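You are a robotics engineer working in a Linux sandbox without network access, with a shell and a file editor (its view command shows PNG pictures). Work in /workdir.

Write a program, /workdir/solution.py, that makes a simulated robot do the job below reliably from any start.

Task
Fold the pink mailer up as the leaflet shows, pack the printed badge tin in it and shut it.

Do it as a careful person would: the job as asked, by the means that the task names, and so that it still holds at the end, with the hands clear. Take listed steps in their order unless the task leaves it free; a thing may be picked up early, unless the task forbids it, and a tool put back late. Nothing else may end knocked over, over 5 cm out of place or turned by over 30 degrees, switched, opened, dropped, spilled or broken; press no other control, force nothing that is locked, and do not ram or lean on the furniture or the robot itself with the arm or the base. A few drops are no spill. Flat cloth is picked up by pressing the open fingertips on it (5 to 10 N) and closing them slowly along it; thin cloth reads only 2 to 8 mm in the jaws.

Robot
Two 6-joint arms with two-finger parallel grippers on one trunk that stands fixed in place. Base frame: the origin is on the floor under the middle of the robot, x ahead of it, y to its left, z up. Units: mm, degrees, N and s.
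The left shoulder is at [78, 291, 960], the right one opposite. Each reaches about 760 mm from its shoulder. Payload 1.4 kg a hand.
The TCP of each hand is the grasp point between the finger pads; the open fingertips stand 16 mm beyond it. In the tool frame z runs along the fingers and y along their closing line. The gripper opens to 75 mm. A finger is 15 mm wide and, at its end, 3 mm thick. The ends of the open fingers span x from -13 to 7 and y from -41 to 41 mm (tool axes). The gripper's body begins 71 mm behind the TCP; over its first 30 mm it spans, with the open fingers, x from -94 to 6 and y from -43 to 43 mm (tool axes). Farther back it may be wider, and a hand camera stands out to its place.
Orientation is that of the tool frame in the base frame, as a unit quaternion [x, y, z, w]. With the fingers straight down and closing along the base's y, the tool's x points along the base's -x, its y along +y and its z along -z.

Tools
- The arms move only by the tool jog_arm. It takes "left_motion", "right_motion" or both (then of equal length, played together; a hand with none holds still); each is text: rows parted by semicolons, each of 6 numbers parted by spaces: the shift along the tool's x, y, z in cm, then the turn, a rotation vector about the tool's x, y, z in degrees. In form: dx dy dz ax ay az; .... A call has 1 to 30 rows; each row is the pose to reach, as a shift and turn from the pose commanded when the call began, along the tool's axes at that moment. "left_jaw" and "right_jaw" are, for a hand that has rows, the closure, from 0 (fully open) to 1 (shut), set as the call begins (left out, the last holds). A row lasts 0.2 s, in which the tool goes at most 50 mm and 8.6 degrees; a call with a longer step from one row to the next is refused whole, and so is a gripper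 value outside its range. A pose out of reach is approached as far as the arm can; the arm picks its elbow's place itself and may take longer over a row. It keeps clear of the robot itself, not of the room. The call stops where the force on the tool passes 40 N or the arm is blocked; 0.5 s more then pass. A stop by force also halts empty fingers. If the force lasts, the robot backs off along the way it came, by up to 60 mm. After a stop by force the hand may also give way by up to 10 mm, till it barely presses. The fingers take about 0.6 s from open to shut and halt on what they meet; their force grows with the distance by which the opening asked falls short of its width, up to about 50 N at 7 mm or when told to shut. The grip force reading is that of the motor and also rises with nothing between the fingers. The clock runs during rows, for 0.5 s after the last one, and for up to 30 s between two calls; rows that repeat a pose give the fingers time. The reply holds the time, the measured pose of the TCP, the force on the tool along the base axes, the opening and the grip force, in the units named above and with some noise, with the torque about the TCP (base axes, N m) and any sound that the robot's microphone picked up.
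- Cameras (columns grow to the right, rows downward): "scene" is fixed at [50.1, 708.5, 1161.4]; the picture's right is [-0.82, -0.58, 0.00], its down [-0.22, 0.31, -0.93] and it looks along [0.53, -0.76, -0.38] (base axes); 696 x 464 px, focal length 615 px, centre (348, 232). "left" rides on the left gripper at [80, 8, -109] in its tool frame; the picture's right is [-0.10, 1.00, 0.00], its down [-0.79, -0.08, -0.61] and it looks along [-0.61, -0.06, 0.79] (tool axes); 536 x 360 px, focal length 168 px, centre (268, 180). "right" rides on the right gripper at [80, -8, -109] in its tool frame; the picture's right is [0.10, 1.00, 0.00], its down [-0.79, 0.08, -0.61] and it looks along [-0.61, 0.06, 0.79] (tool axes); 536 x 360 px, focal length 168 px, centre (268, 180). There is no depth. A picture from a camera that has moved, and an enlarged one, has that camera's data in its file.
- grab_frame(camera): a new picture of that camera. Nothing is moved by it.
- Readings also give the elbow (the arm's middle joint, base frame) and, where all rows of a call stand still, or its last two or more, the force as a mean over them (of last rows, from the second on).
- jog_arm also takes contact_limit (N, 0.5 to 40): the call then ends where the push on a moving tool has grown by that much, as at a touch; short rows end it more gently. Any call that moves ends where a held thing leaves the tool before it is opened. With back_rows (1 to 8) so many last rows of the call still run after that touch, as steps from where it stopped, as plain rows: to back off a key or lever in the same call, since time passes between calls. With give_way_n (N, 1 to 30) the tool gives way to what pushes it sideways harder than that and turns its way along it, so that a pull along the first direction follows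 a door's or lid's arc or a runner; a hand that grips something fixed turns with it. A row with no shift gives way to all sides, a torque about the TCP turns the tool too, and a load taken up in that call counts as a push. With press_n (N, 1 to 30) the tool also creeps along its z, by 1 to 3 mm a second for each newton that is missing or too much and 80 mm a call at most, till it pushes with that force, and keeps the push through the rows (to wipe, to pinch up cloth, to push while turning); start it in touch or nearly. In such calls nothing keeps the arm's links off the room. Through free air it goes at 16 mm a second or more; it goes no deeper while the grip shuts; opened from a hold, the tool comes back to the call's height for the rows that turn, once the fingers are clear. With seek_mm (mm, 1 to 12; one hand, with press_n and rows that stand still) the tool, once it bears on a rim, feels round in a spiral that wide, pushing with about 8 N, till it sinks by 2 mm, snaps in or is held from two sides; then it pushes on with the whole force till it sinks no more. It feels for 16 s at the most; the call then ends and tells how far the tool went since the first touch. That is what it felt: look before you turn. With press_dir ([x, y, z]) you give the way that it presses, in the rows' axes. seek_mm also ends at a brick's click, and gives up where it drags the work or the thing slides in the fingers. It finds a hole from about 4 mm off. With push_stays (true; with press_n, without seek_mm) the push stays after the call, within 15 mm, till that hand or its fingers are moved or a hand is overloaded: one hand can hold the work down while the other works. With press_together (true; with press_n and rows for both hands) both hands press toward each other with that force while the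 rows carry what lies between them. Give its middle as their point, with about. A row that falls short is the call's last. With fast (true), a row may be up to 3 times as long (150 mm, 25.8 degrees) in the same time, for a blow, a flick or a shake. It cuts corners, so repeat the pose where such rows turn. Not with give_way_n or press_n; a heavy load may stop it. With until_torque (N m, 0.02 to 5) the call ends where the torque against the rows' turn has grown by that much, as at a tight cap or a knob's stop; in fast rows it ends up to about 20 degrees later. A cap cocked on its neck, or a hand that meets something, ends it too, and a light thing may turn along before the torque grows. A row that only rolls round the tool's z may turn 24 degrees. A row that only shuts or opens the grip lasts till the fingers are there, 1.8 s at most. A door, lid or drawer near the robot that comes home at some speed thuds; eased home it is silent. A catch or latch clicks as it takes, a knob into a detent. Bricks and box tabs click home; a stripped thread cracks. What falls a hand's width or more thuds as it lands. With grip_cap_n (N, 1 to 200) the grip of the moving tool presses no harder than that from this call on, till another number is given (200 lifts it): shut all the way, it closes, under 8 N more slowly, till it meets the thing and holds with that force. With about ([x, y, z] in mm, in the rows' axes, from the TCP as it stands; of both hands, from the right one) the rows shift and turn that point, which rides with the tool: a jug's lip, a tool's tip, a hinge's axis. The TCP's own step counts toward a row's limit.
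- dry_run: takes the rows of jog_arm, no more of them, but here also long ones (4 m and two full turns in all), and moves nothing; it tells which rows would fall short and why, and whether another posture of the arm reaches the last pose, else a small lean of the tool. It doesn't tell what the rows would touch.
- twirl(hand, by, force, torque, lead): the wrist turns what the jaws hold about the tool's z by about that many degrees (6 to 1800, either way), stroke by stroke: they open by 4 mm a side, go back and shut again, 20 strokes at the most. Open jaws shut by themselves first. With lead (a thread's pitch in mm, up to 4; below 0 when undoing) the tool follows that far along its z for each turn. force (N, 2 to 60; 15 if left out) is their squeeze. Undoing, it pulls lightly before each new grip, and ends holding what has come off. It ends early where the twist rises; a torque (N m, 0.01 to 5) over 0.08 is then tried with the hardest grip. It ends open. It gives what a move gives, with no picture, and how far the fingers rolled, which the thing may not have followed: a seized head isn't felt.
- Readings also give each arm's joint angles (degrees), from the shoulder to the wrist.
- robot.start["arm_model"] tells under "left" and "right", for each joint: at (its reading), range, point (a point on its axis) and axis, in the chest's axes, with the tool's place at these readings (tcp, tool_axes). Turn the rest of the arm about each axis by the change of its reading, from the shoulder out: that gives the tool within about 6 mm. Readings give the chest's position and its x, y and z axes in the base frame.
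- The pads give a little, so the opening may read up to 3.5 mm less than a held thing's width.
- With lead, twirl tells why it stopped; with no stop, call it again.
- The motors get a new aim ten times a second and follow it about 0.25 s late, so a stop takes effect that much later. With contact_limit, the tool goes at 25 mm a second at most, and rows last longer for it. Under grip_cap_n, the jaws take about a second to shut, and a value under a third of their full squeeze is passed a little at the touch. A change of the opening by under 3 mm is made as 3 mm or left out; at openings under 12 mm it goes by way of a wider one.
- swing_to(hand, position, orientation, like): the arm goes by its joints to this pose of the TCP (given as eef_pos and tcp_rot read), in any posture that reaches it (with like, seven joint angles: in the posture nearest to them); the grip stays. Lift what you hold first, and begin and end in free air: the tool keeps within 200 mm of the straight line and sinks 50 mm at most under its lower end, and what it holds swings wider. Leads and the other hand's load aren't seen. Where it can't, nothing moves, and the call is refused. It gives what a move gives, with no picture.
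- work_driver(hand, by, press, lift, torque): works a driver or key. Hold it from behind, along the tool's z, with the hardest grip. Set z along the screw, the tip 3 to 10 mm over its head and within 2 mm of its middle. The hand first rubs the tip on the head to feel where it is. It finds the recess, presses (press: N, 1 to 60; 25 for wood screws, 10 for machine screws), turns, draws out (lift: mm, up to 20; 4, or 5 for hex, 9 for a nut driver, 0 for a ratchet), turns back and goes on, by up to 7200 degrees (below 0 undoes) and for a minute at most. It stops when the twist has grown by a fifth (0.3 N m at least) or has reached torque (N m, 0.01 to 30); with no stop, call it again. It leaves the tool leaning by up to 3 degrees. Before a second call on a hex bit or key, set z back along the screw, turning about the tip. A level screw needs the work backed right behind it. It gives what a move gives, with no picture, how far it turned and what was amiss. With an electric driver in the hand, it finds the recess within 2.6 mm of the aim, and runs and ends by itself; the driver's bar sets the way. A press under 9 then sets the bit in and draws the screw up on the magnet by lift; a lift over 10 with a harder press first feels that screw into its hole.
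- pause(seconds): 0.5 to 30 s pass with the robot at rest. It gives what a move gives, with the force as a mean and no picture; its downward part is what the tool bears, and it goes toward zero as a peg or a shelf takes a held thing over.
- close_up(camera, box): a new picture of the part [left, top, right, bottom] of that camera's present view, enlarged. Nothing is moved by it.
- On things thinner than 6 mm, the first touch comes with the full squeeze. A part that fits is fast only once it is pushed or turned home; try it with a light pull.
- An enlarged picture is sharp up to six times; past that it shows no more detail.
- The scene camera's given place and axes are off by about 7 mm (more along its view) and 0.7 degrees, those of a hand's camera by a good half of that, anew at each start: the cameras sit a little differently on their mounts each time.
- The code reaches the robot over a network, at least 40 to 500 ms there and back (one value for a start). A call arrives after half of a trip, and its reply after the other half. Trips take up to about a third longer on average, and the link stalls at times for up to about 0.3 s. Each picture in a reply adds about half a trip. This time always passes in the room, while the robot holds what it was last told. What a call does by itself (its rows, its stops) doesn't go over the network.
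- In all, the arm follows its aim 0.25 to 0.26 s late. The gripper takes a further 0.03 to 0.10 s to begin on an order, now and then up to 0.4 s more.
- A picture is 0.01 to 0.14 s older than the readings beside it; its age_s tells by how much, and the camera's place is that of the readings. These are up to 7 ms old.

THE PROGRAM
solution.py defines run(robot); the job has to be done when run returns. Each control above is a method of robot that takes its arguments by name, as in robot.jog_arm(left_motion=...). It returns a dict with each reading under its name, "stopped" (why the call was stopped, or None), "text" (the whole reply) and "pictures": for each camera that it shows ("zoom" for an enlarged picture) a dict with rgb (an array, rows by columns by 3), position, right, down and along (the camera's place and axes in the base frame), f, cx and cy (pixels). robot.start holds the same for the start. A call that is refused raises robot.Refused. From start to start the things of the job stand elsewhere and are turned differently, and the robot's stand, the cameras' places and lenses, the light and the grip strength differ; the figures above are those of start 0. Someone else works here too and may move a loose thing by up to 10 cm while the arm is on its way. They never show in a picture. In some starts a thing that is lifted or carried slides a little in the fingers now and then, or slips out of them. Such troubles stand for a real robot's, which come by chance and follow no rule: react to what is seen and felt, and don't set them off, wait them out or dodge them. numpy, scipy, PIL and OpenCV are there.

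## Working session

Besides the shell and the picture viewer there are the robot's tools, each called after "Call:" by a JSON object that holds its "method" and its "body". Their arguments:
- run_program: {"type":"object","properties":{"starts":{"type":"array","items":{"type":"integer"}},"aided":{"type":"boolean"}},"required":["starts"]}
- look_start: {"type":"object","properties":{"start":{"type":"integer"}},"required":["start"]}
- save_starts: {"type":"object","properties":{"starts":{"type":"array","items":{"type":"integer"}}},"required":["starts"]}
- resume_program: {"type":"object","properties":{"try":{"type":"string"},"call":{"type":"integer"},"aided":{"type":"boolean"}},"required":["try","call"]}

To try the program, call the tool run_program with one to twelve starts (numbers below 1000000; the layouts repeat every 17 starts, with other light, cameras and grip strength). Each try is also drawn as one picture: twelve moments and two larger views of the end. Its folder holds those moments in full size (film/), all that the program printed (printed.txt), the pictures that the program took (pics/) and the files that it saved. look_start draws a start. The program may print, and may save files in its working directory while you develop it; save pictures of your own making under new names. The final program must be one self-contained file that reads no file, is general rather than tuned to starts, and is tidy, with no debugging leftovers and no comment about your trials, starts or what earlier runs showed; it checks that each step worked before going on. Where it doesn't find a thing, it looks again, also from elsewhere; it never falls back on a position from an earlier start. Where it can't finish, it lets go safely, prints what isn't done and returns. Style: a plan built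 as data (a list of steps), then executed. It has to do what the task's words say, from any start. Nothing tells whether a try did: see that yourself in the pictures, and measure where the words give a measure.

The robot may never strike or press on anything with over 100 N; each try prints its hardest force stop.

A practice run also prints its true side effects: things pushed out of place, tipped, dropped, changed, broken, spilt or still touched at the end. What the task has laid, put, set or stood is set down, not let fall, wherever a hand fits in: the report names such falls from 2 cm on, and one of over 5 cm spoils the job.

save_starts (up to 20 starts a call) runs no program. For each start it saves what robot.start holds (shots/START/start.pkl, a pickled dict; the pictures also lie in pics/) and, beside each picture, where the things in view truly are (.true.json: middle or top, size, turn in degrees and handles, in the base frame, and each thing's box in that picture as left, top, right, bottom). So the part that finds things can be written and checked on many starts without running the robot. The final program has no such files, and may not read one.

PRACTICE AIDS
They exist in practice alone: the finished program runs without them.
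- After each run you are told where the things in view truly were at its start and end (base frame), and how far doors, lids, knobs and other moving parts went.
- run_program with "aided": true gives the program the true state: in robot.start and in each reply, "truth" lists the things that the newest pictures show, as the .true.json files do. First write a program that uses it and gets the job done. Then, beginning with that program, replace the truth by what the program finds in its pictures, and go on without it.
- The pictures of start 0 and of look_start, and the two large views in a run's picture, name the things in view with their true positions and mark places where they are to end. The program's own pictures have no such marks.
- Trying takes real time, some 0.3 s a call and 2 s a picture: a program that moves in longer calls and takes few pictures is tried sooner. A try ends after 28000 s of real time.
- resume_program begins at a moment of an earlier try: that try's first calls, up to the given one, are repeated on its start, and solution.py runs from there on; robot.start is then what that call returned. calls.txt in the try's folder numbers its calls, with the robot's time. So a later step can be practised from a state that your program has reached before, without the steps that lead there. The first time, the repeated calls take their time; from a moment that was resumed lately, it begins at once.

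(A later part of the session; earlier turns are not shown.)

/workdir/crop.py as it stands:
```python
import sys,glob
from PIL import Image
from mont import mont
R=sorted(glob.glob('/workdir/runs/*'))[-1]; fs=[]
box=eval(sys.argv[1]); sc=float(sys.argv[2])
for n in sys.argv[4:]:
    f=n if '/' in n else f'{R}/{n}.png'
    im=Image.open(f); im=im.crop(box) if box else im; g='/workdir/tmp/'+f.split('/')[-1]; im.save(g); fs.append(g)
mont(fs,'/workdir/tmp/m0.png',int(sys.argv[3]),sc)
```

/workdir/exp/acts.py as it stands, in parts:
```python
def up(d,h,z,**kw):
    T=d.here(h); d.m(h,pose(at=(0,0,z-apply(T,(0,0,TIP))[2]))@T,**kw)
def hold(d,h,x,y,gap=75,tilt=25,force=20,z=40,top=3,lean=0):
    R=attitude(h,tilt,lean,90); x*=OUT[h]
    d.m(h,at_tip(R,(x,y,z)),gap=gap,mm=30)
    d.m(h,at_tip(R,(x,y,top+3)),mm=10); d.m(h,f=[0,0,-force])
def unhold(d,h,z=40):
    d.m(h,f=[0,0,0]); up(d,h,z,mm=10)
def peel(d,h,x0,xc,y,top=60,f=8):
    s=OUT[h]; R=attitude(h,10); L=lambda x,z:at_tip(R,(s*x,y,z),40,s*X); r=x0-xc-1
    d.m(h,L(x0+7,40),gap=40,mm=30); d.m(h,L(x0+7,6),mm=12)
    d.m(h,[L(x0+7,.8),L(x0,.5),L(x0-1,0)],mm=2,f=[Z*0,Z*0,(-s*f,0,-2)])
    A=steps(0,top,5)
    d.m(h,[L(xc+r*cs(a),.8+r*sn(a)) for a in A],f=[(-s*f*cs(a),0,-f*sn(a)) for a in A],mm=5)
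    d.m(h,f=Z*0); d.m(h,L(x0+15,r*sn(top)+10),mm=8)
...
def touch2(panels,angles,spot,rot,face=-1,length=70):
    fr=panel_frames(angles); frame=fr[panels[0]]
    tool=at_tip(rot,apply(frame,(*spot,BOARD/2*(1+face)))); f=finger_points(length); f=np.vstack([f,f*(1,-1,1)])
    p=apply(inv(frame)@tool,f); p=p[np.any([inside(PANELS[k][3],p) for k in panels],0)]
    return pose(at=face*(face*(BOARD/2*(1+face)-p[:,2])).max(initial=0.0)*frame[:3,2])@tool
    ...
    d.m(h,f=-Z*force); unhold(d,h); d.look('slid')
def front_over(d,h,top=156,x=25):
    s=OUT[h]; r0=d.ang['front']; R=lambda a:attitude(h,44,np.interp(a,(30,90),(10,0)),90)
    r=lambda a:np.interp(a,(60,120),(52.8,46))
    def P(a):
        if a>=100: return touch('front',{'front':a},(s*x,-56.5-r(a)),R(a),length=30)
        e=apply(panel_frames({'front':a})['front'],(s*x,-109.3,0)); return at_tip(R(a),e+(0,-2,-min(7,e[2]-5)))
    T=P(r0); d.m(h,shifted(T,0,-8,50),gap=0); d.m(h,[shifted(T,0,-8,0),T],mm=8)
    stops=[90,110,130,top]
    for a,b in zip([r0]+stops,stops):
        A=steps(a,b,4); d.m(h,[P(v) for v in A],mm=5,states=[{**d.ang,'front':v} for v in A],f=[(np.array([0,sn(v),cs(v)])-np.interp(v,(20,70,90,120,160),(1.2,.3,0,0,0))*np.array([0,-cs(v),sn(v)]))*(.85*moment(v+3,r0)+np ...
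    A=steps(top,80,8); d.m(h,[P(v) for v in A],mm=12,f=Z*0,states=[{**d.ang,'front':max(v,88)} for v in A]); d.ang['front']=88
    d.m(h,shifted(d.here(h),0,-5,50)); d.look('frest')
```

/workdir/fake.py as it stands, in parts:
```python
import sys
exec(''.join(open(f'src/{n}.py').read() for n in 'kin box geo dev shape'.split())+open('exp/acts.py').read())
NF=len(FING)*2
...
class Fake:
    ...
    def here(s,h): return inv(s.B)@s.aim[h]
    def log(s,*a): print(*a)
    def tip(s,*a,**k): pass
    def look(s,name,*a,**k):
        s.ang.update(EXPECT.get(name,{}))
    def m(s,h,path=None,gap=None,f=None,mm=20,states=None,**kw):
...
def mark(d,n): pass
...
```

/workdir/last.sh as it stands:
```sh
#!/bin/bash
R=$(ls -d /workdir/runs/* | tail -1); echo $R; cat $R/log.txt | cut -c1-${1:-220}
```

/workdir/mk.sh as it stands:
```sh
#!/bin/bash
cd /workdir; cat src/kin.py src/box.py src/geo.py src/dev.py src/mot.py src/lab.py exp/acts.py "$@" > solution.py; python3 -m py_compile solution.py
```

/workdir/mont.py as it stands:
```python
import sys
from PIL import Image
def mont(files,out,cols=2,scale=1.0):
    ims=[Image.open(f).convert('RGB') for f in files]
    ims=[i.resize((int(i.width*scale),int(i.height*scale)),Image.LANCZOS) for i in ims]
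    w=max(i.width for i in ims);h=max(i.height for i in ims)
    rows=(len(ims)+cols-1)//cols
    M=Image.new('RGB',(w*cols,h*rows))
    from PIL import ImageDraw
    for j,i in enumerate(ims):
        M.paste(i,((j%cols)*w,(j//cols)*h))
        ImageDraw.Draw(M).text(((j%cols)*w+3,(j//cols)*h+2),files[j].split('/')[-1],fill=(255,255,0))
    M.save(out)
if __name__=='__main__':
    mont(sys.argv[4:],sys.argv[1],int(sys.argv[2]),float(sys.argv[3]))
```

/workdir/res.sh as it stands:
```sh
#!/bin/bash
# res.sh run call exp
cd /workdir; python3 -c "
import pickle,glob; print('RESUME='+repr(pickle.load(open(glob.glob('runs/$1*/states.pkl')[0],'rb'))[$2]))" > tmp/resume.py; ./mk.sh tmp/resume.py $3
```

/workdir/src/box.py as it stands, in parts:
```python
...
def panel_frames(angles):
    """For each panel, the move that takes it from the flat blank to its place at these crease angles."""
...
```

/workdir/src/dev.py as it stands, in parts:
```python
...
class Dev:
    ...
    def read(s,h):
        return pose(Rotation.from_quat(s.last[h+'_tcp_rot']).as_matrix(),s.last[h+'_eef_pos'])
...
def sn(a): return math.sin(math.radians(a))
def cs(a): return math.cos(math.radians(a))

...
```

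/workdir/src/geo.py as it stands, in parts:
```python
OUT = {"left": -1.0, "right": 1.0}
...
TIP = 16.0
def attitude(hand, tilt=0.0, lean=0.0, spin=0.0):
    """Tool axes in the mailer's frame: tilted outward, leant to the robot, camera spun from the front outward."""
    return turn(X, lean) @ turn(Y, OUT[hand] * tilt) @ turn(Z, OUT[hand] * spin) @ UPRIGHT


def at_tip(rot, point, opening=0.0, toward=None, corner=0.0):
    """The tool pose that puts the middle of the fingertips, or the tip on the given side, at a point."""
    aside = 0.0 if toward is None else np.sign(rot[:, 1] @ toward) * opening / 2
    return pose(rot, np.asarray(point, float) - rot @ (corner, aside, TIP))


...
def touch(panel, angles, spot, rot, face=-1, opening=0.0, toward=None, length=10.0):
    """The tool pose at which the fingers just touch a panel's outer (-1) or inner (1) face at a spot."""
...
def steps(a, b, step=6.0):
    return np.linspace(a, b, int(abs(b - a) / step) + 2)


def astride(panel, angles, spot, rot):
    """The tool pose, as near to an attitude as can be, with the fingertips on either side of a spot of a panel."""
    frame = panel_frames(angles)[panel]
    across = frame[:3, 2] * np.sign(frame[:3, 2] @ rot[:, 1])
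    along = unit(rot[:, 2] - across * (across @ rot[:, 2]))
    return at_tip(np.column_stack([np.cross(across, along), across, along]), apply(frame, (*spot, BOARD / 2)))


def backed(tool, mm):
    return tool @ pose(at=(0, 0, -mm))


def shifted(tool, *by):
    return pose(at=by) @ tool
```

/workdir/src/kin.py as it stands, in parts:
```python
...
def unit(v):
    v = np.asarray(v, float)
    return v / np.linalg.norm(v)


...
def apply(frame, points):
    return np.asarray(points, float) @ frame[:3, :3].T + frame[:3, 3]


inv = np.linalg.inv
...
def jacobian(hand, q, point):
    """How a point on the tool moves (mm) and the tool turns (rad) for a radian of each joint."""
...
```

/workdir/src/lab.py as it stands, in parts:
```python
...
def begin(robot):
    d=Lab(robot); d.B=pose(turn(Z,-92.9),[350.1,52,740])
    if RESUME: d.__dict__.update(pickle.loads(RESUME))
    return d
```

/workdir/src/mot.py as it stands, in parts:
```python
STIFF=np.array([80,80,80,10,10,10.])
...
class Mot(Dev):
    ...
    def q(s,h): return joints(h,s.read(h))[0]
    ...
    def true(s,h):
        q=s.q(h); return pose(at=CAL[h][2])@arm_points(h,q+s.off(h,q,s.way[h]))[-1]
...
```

Call:
{"method": "resume_program", "body": {"try": "033_start10", "call": 94, "aided": true}}

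```text
start 10: the program ran to its end; ended at 235 s after 21 calls; force stops 0; side effects: shop mailer is still touched; picture: runs/034_start10/film.png
truly, at the start (base frame, mm): pink mailer middle [350.0, 52.0, 741.0], turned -93.0 degrees; printed badge tin middle [387.0, -255.0, 752.0], turned 137.0 degrees; pink mailer inside top [354.0, 52.0, 743.0], turned -93.0 degrees; pink mailer front wall middle [267.0, 56.0, 741.0], turned to 0.0 degrees (shut 90.0, open 0.0); pink mailer right inner wall middle [341.0, -127.0, 741.0], turned to 0.0 degrees (shut 90.0, open 0.0); pink mailer left outer wall middle [356.0, 172.0, 741.0], turned to -0.0 degrees (shut 90.0, open 0.0); pink mailer left front ear middle [274.0, 171.0, 741.0], turned to -0.0 degrees (shut 90.0, open 0.0); pink mailer right wall top middle [343.0, -98.0, 741.0], turned to 0.0 degrees (shut 90.0, open 0.0); pink mailer back wall middle [433.0, 48.0, 741.0], turned to -0.0 degrees (shut 90.0, open 0.0); pink mailer left wall top middle [357.0, 202.0, 741.0], turned to 0.0 degrees (shut 90.0, open 0.0); pink mailer right outer wall middle [344.0, -68.0, 741.0], turned to -0.0 degrees (shut 90.0, open 0.0); pink mailer left back ear middle [437.0, 163.0, 741.0], turned to 0.0 degrees (shut 90.0, open 0.0); pink mailer right front ear middle [263.0, -58.0, 741.0], turned to -0.0 degrees (shut 90.0, open 0.0); pink mailer left inner wall middle [359.0, 231.0, 741.0], turned to 0.0 degrees (shut 90.0, open 0.0); pink mailer right back ear middle [426.0, -66.0, 741.0], turned to 0.0 degrees (shut 90.0, open 0.0); pink mailer lid middle [514.0, 44.0, 741.0], turned to -0.0 degrees (shut 90.0, open 0.0)
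truly, at the end (base frame, mm): pink mailer middle [399.0, 42.0, 741.0], turned -91.0 degrees; printed badge tin middle [387.0, -255.0, 752.0], turned 137.0 degrees; pink mailer inside top [403.0, 42.0, 743.0], turned -91.0 degrees; pink mailer right outer wall middle [397.0, -78.0, 742.0], turned to 1.0 degrees (shut 90.0, open 0.0); pink mailer right back ear middle [465.0, -73.0, 765.0], turned to -12.6 degrees (shut 90.0, open 0.0); pink mailer right wall top middle [397.0, -108.0, 742.0], turned to 0.2 degrees (shut 90.0, open 0.0); pink mailer front wall middle [331.0, 43.0, 765.0], turned to 63.1 degrees (shut 90.0, open 0.0); pink mailer right front ear middle [329.0, -72.0, 764.0], turned to -0.8 degrees (shut 90.0, open 0.0); pink mailer right inner wall middle [396.0, -138.0, 743.0], turned to 0.3 degrees (shut 90.0, open 0.0); pink mailer back wall middle [462.0, 41.0, 767.0], turned to 76.6 degrees (shut 90.0, open 0.0); pink mailer right lid wing middle [479.0, -61.0, 848.0], turned to 0.0 degrees (shut 90.0, open 0.0); pink mailer lid middle [480.0, 40.0, 847.0], turned to 0.4 degrees (shut 90.0, open 0.0); pink mailer left front ear middle [342.0, 155.0, 769.0], turned to 26.1 degrees (shut 90.0, open 0.0); pink mailer left outer wall middle [401.0, 162.0, 741.0], turned to -0.0 degrees (shut 90.0, open 0.0); pink mailer tuck flap middle [497.0, 40.0, 922.0], turned to -0.0 degrees (shut 90.0, open 0.0); pink mailer left lid wing middle [481.0, 142.0, 848.0], turned to 1.4 degrees (shut 90.0, open 0.0)
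truly, parts that move: pink mailer front wall turns from 90 (shut) to 0 (open) degrees: 0 at the start, 0 to 109.7 on the way, 63.1 at the end; pink mailer right inner wall turns from 90 (shut) to 0 (open) degrees: 0 at the start, 0 to 0.3 on the way, 0.3 at the end; pink mailer left outer wall turns from 90 (shut) to 0 (open) degrees: -0 at the start, -9.2 to -0 on the way, -0 at the end; pink mailer left front ear turns from 90 (shut) to 0 (open) degrees: -0 at the start, -0 to 57.8 on the way, 26.1 at the end; pink mailer right wall top turns from 90 (shut) to 0 (open) degrees: 0 at the start, -0.3 to 0.2 on the way, 0.2 at the end; pink mailer back wall turns from 90 (shut) to 0 (open) degrees: -0 at the start, -0 to 86.3 on the way, 76.6 at the end; pink mailer left wall top turns from 90 (shut) to 0 (open) degrees: 0 at the start, 0 to 6.8 on the way, 1.3 at the end; pink mailer right outer wall turns from 90 (shut) to 0 (open) degrees: -0 at the start, -0 to 2 on the way, 1 at the end
```

```bash
cd /workdir && ./last.sh
```

```text
/workdir/runs/034_start10
[103]  l aim [ 24.  -59.9  47.2] err [ -5.1 -10.4  -1.3] F [ -4.7 -10.    3.8] gap 0.0
[104] f90 BOX [397.3  42. ] -90.3 z 741.0 tilt 0 front=73 back=77 lfe=32 lbe=-5 lt=1 rfe=1 rbe=-13
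[105]  l aim [ 24.  -44.6  47.2] err [-3.1  2.6  1.5] F [-2.3 -6.2  5.3] gap 0.0
[106] f110 BOX [397.5  41.7] -90.5 z 744.0 tilt 1 front=103 back=77 lfe=31 lbe=-5 lw=1 lo=-6 rfe=1 rbe=-13 ro=1
[107]  l aim [ 24.  -31.1  40.1] err [ -2.5 -10.    2. ] F [-1.  -6.4  8.1] gap 0.0
[108] f130 BOX [398.3  41.4] -90.7 z 744.0 tilt 2 front=106 back=77 lfe=30 lbe=-5 lo=-8 lt=5 rfe=1 rbe=-13 ro=2
[109]  l aim [ 24.  -16.9  25.5] err [ -2.7 -25.6   3.9] F [ -3.5 -11.1  15.4] gap 0.0
[110] f156 BOX [398.7  41.3] -90.9 z 745.0 tilt 2 front=110 back=77 lfe=28 lbe=-5 lo=-9 lt=7 rfe=-1 rbe=-13 ro=2
[114] frest BOX [398.8  41.6] -90.7 z 741.0 tilt 0 front=63 back=77 lfe=26 lw=1 rfe=-1 rbe=-13 ro=1
[115] MARK frontup
```

```bash
cd /workdir && ls runs/034_start10/film | head -20; python3 crop.py None 0.9 2 f90_l f156_l runs/034_start10/film/$(ls runs/034_start10/film | sed -n 11p)
```

```text
00_122s.png
01_129s.png
02_136s.png
03_145s.png
04_155s.png
05_165s.png
06_184s.png
07_195s.png
08_206s.png
09_219s.png
10_232s.png
11_235s.png
```

View /workdir/tmp/m0.png

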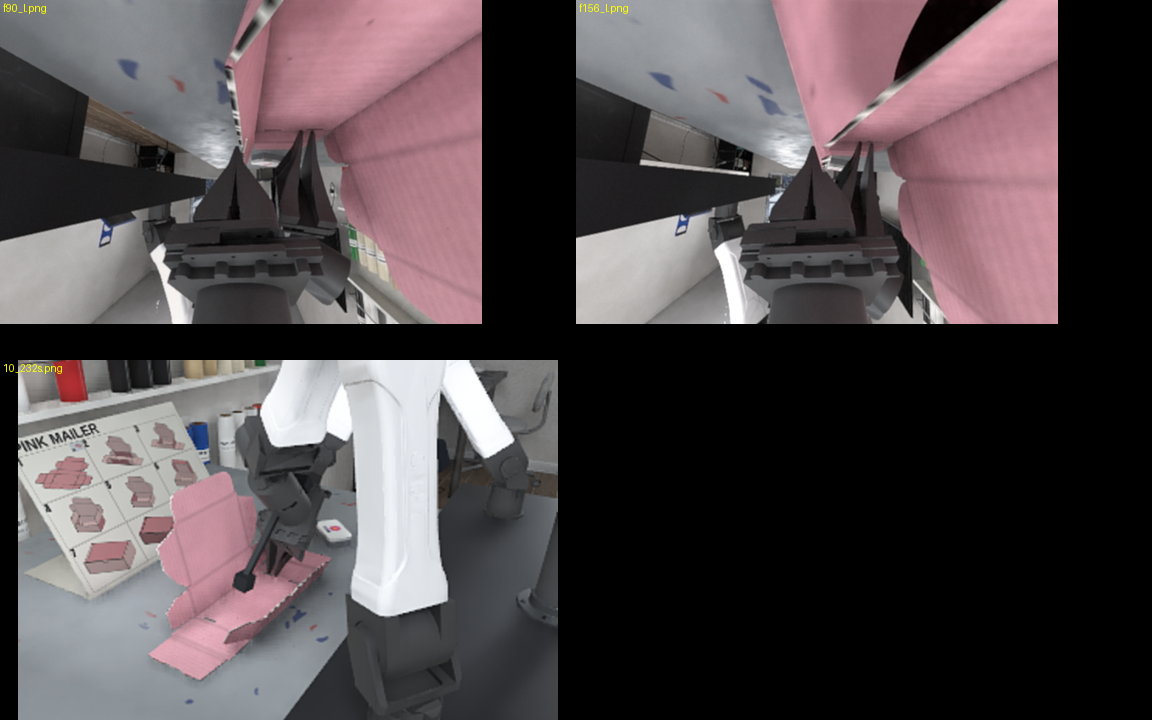

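```bash
cd /workdir && python3 - <<'EOF'
s=open('exp/acts.py').read()
a=s.index('def front_over')
s=s[:a]+'''def tipof(T): return apply(T,(0,0,TIP))
def follow(d,h,P,way,a0,a1,F=1.,fmax=12,step=15,state=None,extra=2,mm=5):
    A=steps(a0-10,a1+15,1); tips=np.array([tipof(P(a)) for a in A]); a=a0; log=[]
    for k in range(int((a1-a0)/step*1.6)+extra+1):
        b=min(a+step,a1); S=steps(min(a+3,b),b,4)
        d.m(h,[P(v) for v in S],f=[F*way(v) for v in S],mm=mm,states=state and [state(v) for v in S])
        if not hasattr(d,'true'): a=b
        else:
            t=tipof(inv(d.B)@d.true(h)); a=A[np.linalg.norm(tips-t,axis=1).argmin()]; n=unit(tipof(P(b+1))-tipof(P(b-1)))
            J=jacobian(h,d.q(h),tipof(d.read(h)))[:3].T@(d.B[:3,:3]@n); K=1000/(J*J/STIFF).sum()
            log.append(f'{b:.0f}>{a:.0f}:{F:.1f}'); F=np.clip(F+K*(tipof(P(b))-t)@n,0,fmax)
        if a>=a1-2: break
    d.log('follow',*log); return a
def front_push(d,h,top,x=25,wait=0):
    s=OUT[h]; r0=d.ang['front']; R=lambda a:attitude(h,38,np.interp(a,(30,90),(10,0)),90)
    def P(a):
        fr=panel_frames({'front':a})['front']; e=apply(fr,(s*x,-109.3,0)); p=e+(0,-2.5,-np.interp(e[2],(8,25),(4,11))); q=apply(fr,(s*x,-56.5-43,0))+(0,-2,3.5)
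        t=np.interp(a,(85,105),(0,1)); return at_tip(R(a),p*(1-t)+q*t)
    way=lambda v:np.array([0,sn(v),cs(v)])-np.interp(v,(20,70,130,160),(1.,.15,.15,0))*np.array([0,-cs(v),sn(v)])
    T=P(r0); d.m(h,shifted(T,0,-8,50),gap=0); d.m(h,[shifted(T,0,-8,0),T],mm=8)
    a=follow(d,h,P,way,r0,top,2,15,state=lambda v:{**d.ang,'front':v}); d.tip(d.B,h); d.look(f'f{top}',[h],keep=False)
    rest=.6*a-6; A=steps(a,rest-6,8); d.m(h,[P(v) for v in A],mm=12,f=Z*0,states=[{**d.ang,'front':max(v,rest)} for v in A]); d.ang['front']=rest
    d.m(h,shifted(d.here(h),0,-5,45)); d.look('frest')
def flatten(d,h):
    s=OUT[h]; ear=h+' front ear'; w0,e0=d.ang['front'],d.ang[ear]
    G=inv(panel_frames({'front':90})[ear])@astride(ear,{'front':90},(s*118,-86),attitude(h,10,0,90))
    st=lambda w,e:{**d.ang,'front':w,ear:e}; P=lambda w,e:panel_frames(st(w,e))[ear]@G
    w1=max(w0,62); T=at_tip(P(w1,e0)[:3,:3],tipof(P(w0,e0)))
    d.m(h,backed(T,50),gap=45); d.m(h,T,mm=12); d.m(h,P(w1,e0),gap=12,mm=3); d.m(h,gap=0); d.tip(d.B,h)
    S=[(w1+(90-w1)*min(1,2*t),e0+(-28-e0)*t) for t in np.linspace(0,1,12)]
    d.m(h,[P(*v) for v in S],states=[st(*v) for v in S]); d.look('flat',[h],keep=False)
    S=[(90-25*t,-28+28*min(1,2*t)) for t in np.linspace(0,1,8)]
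    d.m(h,[P(*v) for v in S],states=[st(*v) for v in S]); d.ang[ear]=0; d.m(h,gap=45); d.m(h,backed(d.here(h),45),mm=12); d.look('flatrest')
'''
open('exp/acts.py','w').write(s)
EOF
cat > exp/e11.py <<'EOF'
def run(robot):
    d=begin(robot)
    d.m('left',at_tip(attitude('left',30,0,45),(-100,-100,90)))
    front_push(d,'left',92); flatten(d,'left'); mark(d,'flat'); front_push(d,'left',156); mark(d,'frontup')
EOF
python3 fake.py "
exec(open('exp/e11.py').read()); d=Fake(place(393,40,-89),{'back':77,'front':19,'left front ear':32}); d.aim['left']=d.B@at_tip(attitude('left',30),(-130,-90,80)); d.aim['right']=d.B@at_tip(attitude('right',38,7,90),(45,17,5));d.opening['right']=13;SHOW=3; begin=lambda r:d; run(0)" | grep -v 'front:fing=-\?[0-9]@[-0-9]*$' | cut -c1-200;./res.sh 033 94 exp/e11.py
```

```text
front_push 70 l 11 hub=244 | 
follow
flatten 79 l 12 hub=214 | 
flatten 79 l 7 hub=217 | 
flatten 79 l 1 hub=241 | left front ear:fing=-4@0-0
flatten 79 l 1 hub=241 | left front ear:tip=2@0-0 left front ear:fing=2@0-0
flatten 81 l 12 hub=241 | left front ear:fing=-1@0-11
flatten 83 l 8 hub=243 | left front ear:fing=-1@0-7
flatten 83 l 1 hub=243 | 
flatten 83 l 6 hub=224 | 
front_push 70 l 12 hub=227 | 
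follow 56 l 5 arms=23fing/fing | 
follow
```

Call:
{"method": "resume_program", "body": {"try": "033_start10", "call": 94, "aided": true}}

```text
start 10: the program ran to its end; ended at 285 s after 49 calls; force stops 0; side effects: shop mailer is still touched; picture: runs/035_start10/film.png
truly, at the start (base frame, mm): pink mailer middle [350.0, 52.0, 741.0], turned -93.0 degrees; printed badge tin middle [387.0, -255.0, 752.0], turned 137.0 degrees; pink mailer inside top [354.0, 52.0, 743.0], turned -93.0 degrees; pink mailer front wall middle [267.0, 56.0, 741.0], turned to 0.0 degrees (shut 90.0, open 0.0); pink mailer right inner wall middle [341.0, -127.0, 741.0], turned to 0.0 degrees (shut 90.0, open 0.0); pink mailer left outer wall middle [356.0, 172.0, 741.0], turned to -0.0 degrees (shut 90.0, open 0.0); pink mailer left front ear middle [274.0, 171.0, 741.0], turned to -0.0 degrees (shut 90.0, open 0.0); pink mailer right wall top middle [343.0, -98.0, 741.0], turned to 0.0 degrees (shut 90.0, open 0.0); pink mailer back wall middle [433.0, 48.0, 741.0], turned to -0.0 degrees (shut 90.0, open 0.0); pink mailer left wall top middle [357.0, 202.0, 741.0], turned to 0.0 degrees (shut 90.0, open 0.0); pink mailer right outer wall middle [344.0, -68.0, 741.0], turned to -0.0 degrees (shut 90.0, open 0.0); pink mailer left back ear middle [437.0, 163.0, 741.0], turned to 0.0 degrees (shut 90.0, open 0.0); pink mailer right front ear middle [263.0, -58.0, 741.0], turned to -0.0 degrees (shut 90.0, open 0.0); pink mailer left inner wall middle [359.0, 231.0, 741.0], turned to 0.0 degrees (shut 90.0, open 0.0); pink mailer right back ear middle [426.0, -66.0, 741.0], turned to 0.0 degrees (shut 90.0, open 0.0); pink mailer lid middle [514.0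, 44.0, 741.0], turned to -0.0 degrees (shut 90.0, open 0.0)
truly, at the end (base frame, mm): pink mailer middle [392.0, 40.0, 741.0], turned -88.0 degrees; printed badge tin middle [387.0, -255.0, 752.0], turned 137.0 degrees; pink mailer inside top [396.0, 40.0, 743.0], turned -88.0 degrees; pink mailer right outer wall middle [397.0, -80.0, 742.0], turned to 0.0 degrees (shut 90.0, open 0.0); pink mailer back wall middle [455.0, 42.0, 767.0], turned to 76.6 degrees (shut 90.0, open 0.0); pink mailer right back ear middle [464.0, -72.0, 765.0], turned to -12.6 degrees (shut 90.0, open 0.0); pink mailer front wall middle [334.0, 38.0, 768.0], turned to 87.0 degrees (shut 90.0, open 0.0); pink mailer right front ear middle [333.0, -77.0, 766.0], turned to -12.8 degrees (shut 90.0, open 0.0); pink mailer right wall top middle [398.0, -110.0, 742.0], turned to -0.3 degrees (shut 90.0, open 0.0); pink mailer left front ear middle [328.0, 152.0, 767.0], turned to -4.3 degrees (shut 90.0, open 0.0); pink mailer right lid wing middle [477.0, -58.0, 848.0], turned to 0.0 degrees (shut 90.0, open 0.0); pink mailer lid middle [473.0, 43.0, 847.0], turned to 0.4 degrees (shut 90.0, open 0.0); pink mailer right inner wall middle [399.0, -139.0, 742.0], turned to 0.3 degrees (shut 90.0, open 0.0); pink mailer left outer wall middle [387.0, 160.0, 741.0], turned to -0.0 degrees (shut 90.0, open 0.0); pink mailer left wall top middle [386.0, 190.0, 742.0], turned to 1.0 degrees (shut 90.0, open 0.0); pink mailer left lid wing middle [469.0, 144.0, 848.0], turned to 1.4 degrees (shut 90.0, open 0.0)
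truly, parts that move: pink mailer front wall turns from 90 (shut) to 0 (open) degrees: 0 at the start, 0 to 147.2 on the way, 87 at the end; pink mailer right inner wall turns from 90 (shut) to 0 (open) degrees: 0 at the start, 0 to 0.3 on the way, 0.3 at the end; pink mailer left outer wall turns from 90 (shut) to 0 (open) degrees: -0 at the start, -0 to -0 on the way, -0 at the end; pink mailer left front ear turns from 90 (shut) to 0 (open) degrees: -0 at the start, -30.5 to 32 on the way, -4.3 at the end; pink mailer right wall top turns from 90 (shut) to 0 (open) degrees: 0 at the start, -0.3 to 0 on the way, -0.3 at the end; pink mailer back wall turns from 90 (shut) to 0 (open) degrees: -0 at the start, -0 to 76.6 on the way, 76.6 at the end; pink mailer left wall top turns from 90 (shut) to 0 (open) degrees: 0 at the start, 0 to 1.1 on the way, 1 at the end; pink mailer right outer wall turns from 90 (shut) to 0 (open) degrees: -0 at the start, -0 to 0.1 on the way, 0 at the end
```

```bash
cd /workdir && ./last.sh
```

```text
/workdir/runs/035_start10
[104] follow 34>33:2.0 48>42:2.1 57>48:2.8 63>53:3.8 68>59:4.9 74>80:5.8 92>99:5.2
[104]  l aim [-25.  -58.5  44.9] err [-0.8  5.6  3.9] F [-2.3 -8.1  3.8] gap 0.0
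[105] f92 BOX [393.5  40.4] -89.0 z 741.0 tilt 0 front=95 back=77 lfe=31 lbe=-5 lt=1 rfe=1 rbe=-13
[109] frest BOX [393.5  40.4] -89.0 z 741.0 tilt 0 front=51 back=77 lfe=31 lbe=-5 lt=1 rfe=1 rbe=-13
[113]  l aim [-114.   -57.5   34.3] err [-0.4  0.1 -1.1] F [-0.9 -2.4 -1.3] gap 2.1
[115] flat BOX [391.9  40. ] -87.7 z 741.0 tilt 0 front=91 back=77 lfe=-27 lbe=-5 lt=1 li=1 rfe=1 rbe=-13
[120] flatrest BOX [391.9  40. ] -87.7 z 741.0 tilt 0 front=51 back=77 lfe=1 lt=1 li=1 rfe=1 rbe=-13
[121] MARK flat
[137] follow 66>68:2.0 83>79:1.8 94>88:2.2 103>96:2.8 111>103:3.4 118>111:3.9 126>122:4.6 137>138:5.1 153>144:5.0 156>147:7.5 156>149:9.8 156>152:11.6 156>153:12.7 156>153:13.6
[137]  l aim [-25.  -19.8  23.7] err [-1.9 -6.7 -1.4] F [-0.8 -6.9 14.9] gap 0.0
[138] f156 BOX [392.   39.9] -87.7 z 741.0 tilt 0 front=147 back=77 lfe=-30 lbe=-5 lw=1 lt=1 rfe=-29 rbe=-13
[142] frest BOX [392.   39.9] -87.7 z 741.0 tilt 0 front=87 back=77 lfe=-4 lw=1 lt=1 rfe=-13 rbe=-13
[143] MARK frontup
```

```bash
cd /workdir
cat >> exp/acts.py <<'EOF'
def ear_in(d,h,wall,top=168):
    s=OUT[h]; ear=f'{h} {wall} ear'; w0,e0=d.ang[wall],d.ang[ear]; R=attitude(h,35,20 if wall=='back' else 0,90)
    st=lambda e:{**d.ang,ear:e,wall:w0-np.interp(e,(100,top),(0,5))}
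    P=lambda e:touch(ear,st(e),(s*128,79 if wall=='back' else -79),R,length=40)
    T=P(e0-12); d.m(h,shifted(backed(T,50),s*20,0,0),gap=0); d.m(h,T,mm=12)
    A=steps(e0-12,top,7); d.m(h,[P(e) for e in A],f=[panel_frames(st(e))[ear][:3,2]*np.interp(e,(0,top),(.5,1.5)) for e in A],mm=8,states=[st(e) for e in A]); d.tip(d.B,h); d.look(f'{h[0]}{wall}top',[h],keep=False)
    A=steps(top,80,12); d.m(h,[P(e) for e in A],f=Z*0,mm=10,states=[st(max(e,92)) for e in A]); d.ang[ear]=92
    d.m(h,shifted(backed(d.here(h),45),s*20,0,0)); d.look(f'{h[0]}{wall}rest',[h])
EOF
cat > exp/e11.py <<'EOF'
def run(robot):
    d=begin(robot)
    unhold(d,'right',20); hold(d,'right',55,-5,gap=40,tilt=35,force=14,lean=7,z=20)
    ear_in(d,'left','front'); ear_in(d,'left','back')
    unhold(d,'right',80); d.m('right',shifted(d.here('right'),100,-20,0)); up(d,'left',80)
    hold(d,'left',30,-5,gap=40,tilt=30,force=14,lean=7,z=80)
    ear_in(d,'right','front'); ear_in(d,'right','back'); d.look('ears',['zoom','left','right']); mark(d,'ears')
EOF
python3 fake.py "
exec(open('exp/e11.py').read()); d=Fake(place(393,40,-88),{'back':77,'front':87,'left front ear':-4,'left back ear':-5,'right front ear':-13,'right back ear':-13}); d.aim['left']=d.B@at_tip(attitude('left',38,0,90),(-25,-75,90)); d.aim['right']=d.B@at_tip(attitude('right',38,7,90),(45,17,5));d.opening={'right':13,'left':0};SHOW=3; begin=lambda r:d; run(0)" | cut -c1-200;./res.sh 035 143 exp/e11.py
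```

```text
ear_in 89 l 28  | left front ear:fing=-0@0-27 front:fing=3@27-27
ear_in 90 l 9  | front:fing=3@0-0 left front ear:fing=0@0-7
ear_in 88 l 8  | left wing:fing=-9@4-7 left wing:rail=-8@5-7 left back ear:fing=4@7-7
ear_in 89 l 28  | left back ear:fing=-1@0-22 left wing:fing=-9@0-2 left wing:rail=-8@0-2
ear_in 90 l 9  | left back ear:fing=0@3-7
ear_in 89 r 29 arms=16fing/fing | right front ear:fing=-0@0-28 front:fing=3@28-28
ear_in 90 r 9 arms=16fing/fing | front:fing=3@0-0 right front ear:fing=0@0-7
ear_in 88 r 8  | right wing:fing=-11@3-7 right wing:rail=-10@4-7 right back ear:fing=3@7-7 right wing:mot=2@7-7
ear_in 89 r 29 arms=13fing/fing | right back ear:fing=-1@0-23 right wing:fing=-11@0-3 right wing:rail=-10@0-3 right wing:mot=2@0-0
ear_in 90 r 9 arms=13fing/fing | right back ear:fing=0@3-7
```

```bash
cd /workdir && sed -i "s/R=attitude(h,35,20 if wall=='back' else 0,90)/R=lambda e:attitude(h,np.interp(e,(0,60),(42,35)),np.interp(e,(-10,40),(32,20)) if wall=='back' else 0,90)/; s/79 if wall=='back' else -79),R,length=40)/79 if wall=='back' else -79),R(e),length=40)/; s/e0-12/e0-9/g" exp/acts.py && sed -i "s/hold(d,'left',30,-5,gap=40,tilt=30/hold(d,'left',42,-5,gap=30,tilt=30/" exp/e11.py && ./res.sh 035 143 exp/e11.py
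```

```text
(no output)
```

Call:
{"method": "resume_program", "body": {"try": "035_start10", "call": 143, "aided": true}}

```text
start 10: the program ran to its end; ended at 386 s after 45 calls; force stops 0; side effects: shop mailer is still touched; picture: runs/036_start10/film.png
truly, at the start (base frame, mm): pink mailer middle [350.0, 52.0, 741.0], turned -93.0 degrees; printed badge tin middle [387.0, -255.0, 752.0], turned 137.0 degrees; pink mailer inside top [354.0, 52.0, 743.0], turned -93.0 degrees; pink mailer front wall middle [267.0, 56.0, 741.0], turned to 0.0 degrees (shut 90.0, open 0.0); pink mailer right inner wall middle [341.0, -127.0, 741.0], turned to 0.0 degrees (shut 90.0, open 0.0); pink mailer left outer wall middle [356.0, 172.0, 741.0], turned to -0.0 degrees (shut 90.0, open 0.0); pink mailer left front ear middle [274.0, 171.0, 741.0], turned to -0.0 degrees (shut 90.0, open 0.0); pink mailer right wall top middle [343.0, -98.0, 741.0], turned to 0.0 degrees (shut 90.0, open 0.0); pink mailer back wall middle [433.0, 48.0, 741.0], turned to -0.0 degrees (shut 90.0, open 0.0); pink mailer left wall top middle [357.0, 202.0, 741.0], turned to 0.0 degrees (shut 90.0, open 0.0); pink mailer right outer wall middle [344.0, -68.0, 741.0], turned to -0.0 degrees (shut 90.0, open 0.0); pink mailer left back ear middle [437.0, 163.0, 741.0], turned to 0.0 degrees (shut 90.0, open 0.0); pink mailer right front ear middle [263.0, -58.0, 741.0], turned to -0.0 degrees (shut 90.0, open 0.0); pink mailer left inner wall middle [359.0, 231.0, 741.0], turned to 0.0 degrees (shut 90.0, open 0.0); pink mailer right back ear middle [426.0, -66.0, 741.0], turned to 0.0 degrees (shut 90.0, open 0.0); pink mailer lid middle [514.0, 44.0, 741.0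], turned to -0.0 degrees (shut 90.0, open 0.0)
truly, at the end (base frame, mm): pink mailer middle [394.0, 41.0, 741.0], turned -87.0 degrees; printed badge tin middle [387.0, -255.0, 752.0], turned 137.0 degrees; pink mailer inside top [398.0, 41.0, 743.0], turned -87.0 degrees; pink mailer left front ear middle [347.0, 127.0, 774.0], turned to 94.2 degrees (shut 90.0, open 0.0); pink mailer left back ear middle [429.0, 132.0, 773.0], turned to 92.0 degrees (shut 90.0, open 0.0); pink mailer left outer wall middle [387.0, 161.0, 742.0], turned to 0.0 degrees (shut 90.0, open 0.0); pink mailer front wall middle [328.0, 38.0, 766.0], turned to 70.2 degrees (shut 90.0, open 0.0); pink mailer right wall top middle [401.0, -109.0, 742.0], turned to -0.3 degrees (shut 90.0, open 0.0); pink mailer right inner wall middle [403.0, -138.0, 742.0], turned to 0.3 degrees (shut 90.0, open 0.0); pink mailer right outer wall middle [400.0, -79.0, 742.0], turned to 0.0 degrees (shut 90.0, open 0.0); pink mailer back wall middle [458.0, 44.0, 767.0], turned to 73.4 degrees (shut 90.0, open 0.0); pink mailer right back ear middle [438.0, -46.0, 773.0], turned to 92.7 degrees (shut 90.0, open 0.0); pink mailer right front ear middle [356.0, -49.0, 774.0], turned to 95.2 degrees (shut 90.0, open 0.0); pink mailer left wall top middle [386.0, 191.0, 742.0], turned to 1.0 degrees (shut 90.0, open 0.0); pink mailer right lid wing middle [487.0, -56.0, 846.0], turned to -1.0 degrees (shut 90.0, open 0.0); pink mailer left inner wall middle [384.0, 220.0, 743.0], turned to 1.1 degrees (shut 90.0, open 0.0)
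truly, parts that move: pink mailer front wall turns from 90 (shut) to 0 (open) degrees: 0 at the start, 0 to 147.2 on the way, 70.2 at the end; pink mailer right inner wall turns from 90 (shut) to 0 (open) degrees: 0 at the start, 0 to 0.3 on the way, 0.3 at the end; pink mailer left outer wall turns from 90 (shut) to 0 (open) degrees: -0 at the start, -0 to -0 on the way, 0 at the end; pink mailer left front ear turns from 90 (shut) to 0 (open) degrees: -0 at the start, -30.5 to 172 on the way, 94.2 at the end; pink mailer right wall top turns from 90 (shut) to 0 (open) degrees: 0 at the start, -0.3 to 0 on the way, -0.3 at the end; pink mailer back wall turns from 90 (shut) to 0 (open) degrees: -0 at the start, -0 to 76.6 on the way, 73.4 at the end; pink mailer left wall top turns from 90 (shut) to 0 (open) degrees: 0 at the start, 0 to 1.1 on the way, 1 at the end; pink mailer right outer wall turns from 90 (shut) to 0 (open) degrees: -0 at the start, -0 to 0.1 on the way, 0 at the end
```

```bash
cd /workdir && ./last.sh
```

```text
/workdir/runs/036_start10
[151]  l aim [-53.5 -48.8  25.2] err [-2.2 -3.6 -2.2] F [-0.6  3.2 -1.6] gap 0.0
[152] lfronttop BOX [392.4  40. ] -87.9 z 741.0 tilt 0 front=74 back=77 lfe=172 lbe=-5 lt=1 li=1 rfe=-13 rbe=-13
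[155] lfrontrest BOX [392.4  40. ] -87.9 z 741.0 tilt 0 front=74 back=77 lfe=94 lbe=-5 lw=1 lt=1 li=1 rfe=-13 rbe=-13
[158]  l aim [-53.6  52.5  26.4] err [-0.8  2.9 -0.2] F [-1.  -3.9  1.1] gap 0.0
[159] lbacktop BOX [392.4  40. ] -87.8 z 741.0 tilt 0 front=74 back=72 lfe=94 lbe=170 lt=1 li=1 rfe=-13 rbe=-13
[162] lbackrest BOX [392.4  40. ] -87.9 z 741.0 tilt 0 front=74 back=72 lfe=94 lbe=92 lt=1 li=1 rfe=-13 rbe=-13
[172]  r aim [ 53.5 -54.2  26.4] err [ 2.1 -0.1 -0.9] F [-2.7  4.9 -2. ] gap 0.0
[173] rfronttop BOX [392.6  40.2] -87.9 z 741.0 tilt 0 front=70 back=72 lfe=94 lbe=92 lt=1 li=1 rfe=172 rbe=-13
[176] rfrontrest BOX [392.6  40. ] -87.8 z 741.0 tilt 0 front=70 back=72 lfe=94 lbe=92 lt=1 li=1 rfe=95 rbe=-13
[180]  r aim [53.7 54.5 26.7] err [ 0.1  0.8 -0.5] F [ 1.9 -3.5  0.7] gap 0.0
[181] rbacktop BOX [393.6  41. ] -87.1 z 741.0 tilt 0 front=70 back=74 lfe=94 lbe=92 lt=1 li=1 rfe=95 rbe=169 rw=-1
[184] rbackrest BOX [393.6  41. ] -87.1 z 741.0 tilt 0 front=70 back=73 lfe=94 lbe=92 lt=1 li=1 rfe=95 rbe=93 rw=-1
[187] ears BOX [393.6  41. ] -87.1 z 741.0 tilt 0 front=70 back=73 lfe=94 lbe=92 lt=1 li=1 rfe=95 rbe=93 rw=-1
[188] MARK ears
```

```bash
cd /workdir
cat >> exp/acts.py <<'EOF'
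def square(d,h,top=91):
    s=OUT[h]; R=attitude(h,35,0,90); w=d.ang['front']
    P=lambda a:touch('front',{'front':a},(s*55,-98),R,length=30)
    d.m(h,[at_tip(R,(s*120,-60,100)),shifted(P(w-12),0,0,50)],gap=0); d.m(h,P(w-12),mm=12)
    A=steps(w-12,top,5); d.m(h,[P(a) for a in A],f=Y*1.5,mm=5,states=[{**d.ang,'front':max(a,w)} for a in A]); d.ang['front']=87
    d.m(h,[P(75),shifted(P(75),s*30,0,50)],f=Z*0)
    R=attitude(h,66); w=d.ang['back']; P=lambda a:touch2(['lid',h+' wing'],{'back':a},(s*75,160),R)
    d.m(h,[at_tip(attitude(h,45,0,45),(s*170,0,110)),shifted(P(w-8),s*75,0,10)]); d.m(h,P(w-8))
    A=steps(w-8,top-1,4); d.m(h,[P(a) for a in A],f=-Y*.7,mm=8,states=[{**d.ang,'back':max(a,w)} for a in A]); d.ang['back']=87
    d.m(h,[P(78),shifted(P(78),s*90,0,10)],f=Z*0); d.look('squared')
def side(d,h):
    s=OUT[h]; o,t,i=(f'{h} {k}' for k in ('outer','top','inner')); g=62
    def st(u): return {**d.ang,o:min(u,90),t:np.clip(u-90,0,90),i:np.clip(u-180,0,90)}
    def P(u):
        R=attitude(h,np.interp(u,(40,110),(20,0)),np.interp(u,(30,70),(15,28))); fr=panel_frames(st(u))[i]
        e=apply(fr,(s*204.8,0,0))+(s*3,0,-16); q=apply(fr,(s*193,0,0))+(s*np.interp(u,(150,200),(2,0)),0,3); k=np.interp(u,(70,95),(0,1))
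        return at_tip(R,e*(1-k)+q*k,g,-s*X)
    way=lambda u:panel_frames(st(u))[i][:3,:3]@(Z-s*X*np.interp(u,(20,70),(.8,.1)))
    u0=d.ang[o]+(d.ang[t]+d.ang[i])/2; T=P(u0); d.m(h,shifted(T,s*12,0,40),gap=g); d.m(h,[shifted(T,s*12,0,0),T],mm=10)
    for a,b in zip((u0,90,135,180,215),(90,135,180,215,245)):
        A=steps(a,b,5); d.m(h,[P(u) for u in A],f=[way(u)*np.interp(u,(u0,88,100),(1,1.5,3)) for u in A],mm=7,states=[st(u) for u in A]); d.tip(d.B,h); d.look(f's{b}',keep=False)
    d.ang.update(st(250)); R=attitude(h,0,28)
    d.m(h,[at_tip(R,(s*x,0,20)) for x in (98,95,92,90)],gap=30,f=Z*0); d.tip(d.B,h); d.look('g30',keep=False)
    d.m(h,gap=14); d.tip(d.B,h); d.look('g14',keep=False)
    d.m(h,gap=4); d.tip(d.B,h); d.look('g4',keep=False)
    d.m(h,gap=45); d.m(h,backed(d.here(h),70)); d.look('side')
EOF
cat > exp/e11.py <<'EOF'
def run(robot):
    d=begin(robot); h='right'
    unhold(d,'left',15); hold(d,'left',42,-8,gap=30,tilt=30,force=22,lean=7,z=15)
    square(d,h); d.m(h,at_tip(attitude(h,20),(212,0,90))); peel(d,h,205,93,0,top=60,f=4); d.look('peeled'); mark(d,'peeled')
    if d.ang['right outer']>10: side(d,h); mark(d,'side')
EOF
python3 fake.py "
EXPECT['peeled']={'right outer':27,'right top':1,'right inner':1}
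exec(open('exp/e11.py').read()); d=Fake(place(393,40,-88),{'back':73,'front':70,'left front ear':94,'left back ear':92,'right front ear':93,'right back ear':93}); d.aim['right']=d.B@at_tip(attitude('right',35,20,90),(145,10,70)); d.aim['left']=d.B@at_tip(attitude('left',30,7,90),(-42,-5,5));d.opening={'right':0,'left':30};SHOW=4; begin=lambda r:d; run(0)" | cut -c1-200;./res.sh 036 188 exp/e11.py
```

```text
square 96 r 8  | front:fing=-0@1-7
square 97 r 10  | front:fing=3@0-0
square 100 r 8  | right wing:fing=-0@2-7 lid:fing=1@5-7
square 101 r 16  | lid:fing=2@0-0 right wing:fing=0@0-0
side 110 r 8  | right inner:fing=3@7-7
side 112 r 14  | right inner:fing=-1@0-13
side 112 r 11  | right inner:fing=-1@0-8
side 112 r 11 arms=27fing/fing | 
side 112 r 9 arms=26fing/fing | 
side 112 r 8 arms=30fing/fing | right inner:fing=5@7-7
side 114 r 4  | right front ear:fing=3@0-0 right back ear:fing=3@0-0 right top:fing=2@0-1 right inner:fing=-4@0-3
side 115 r 1  | right front ear:tip=3@0-0 right front ear:fing=3@0-0 right back ear:tip=3@0-0 right back ear:fing=3@0-0 right outer:tip=2@0-0 right outer:fing=2@0-0 right top:fing=2@0-0 right inner:ti
side 116 r 1  | right front ear:tip=-2@0-0 right front ear:fing=-2@0-0 right back ear:tip=-2@0-0 right back ear:fing=-2@0-0 right outer:tip=-3@0-0 right outer:fing=-3@0-0 right top:fing=-2@0-0 right i
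side 117 r 1  | right inner:tip=4@0-0
```

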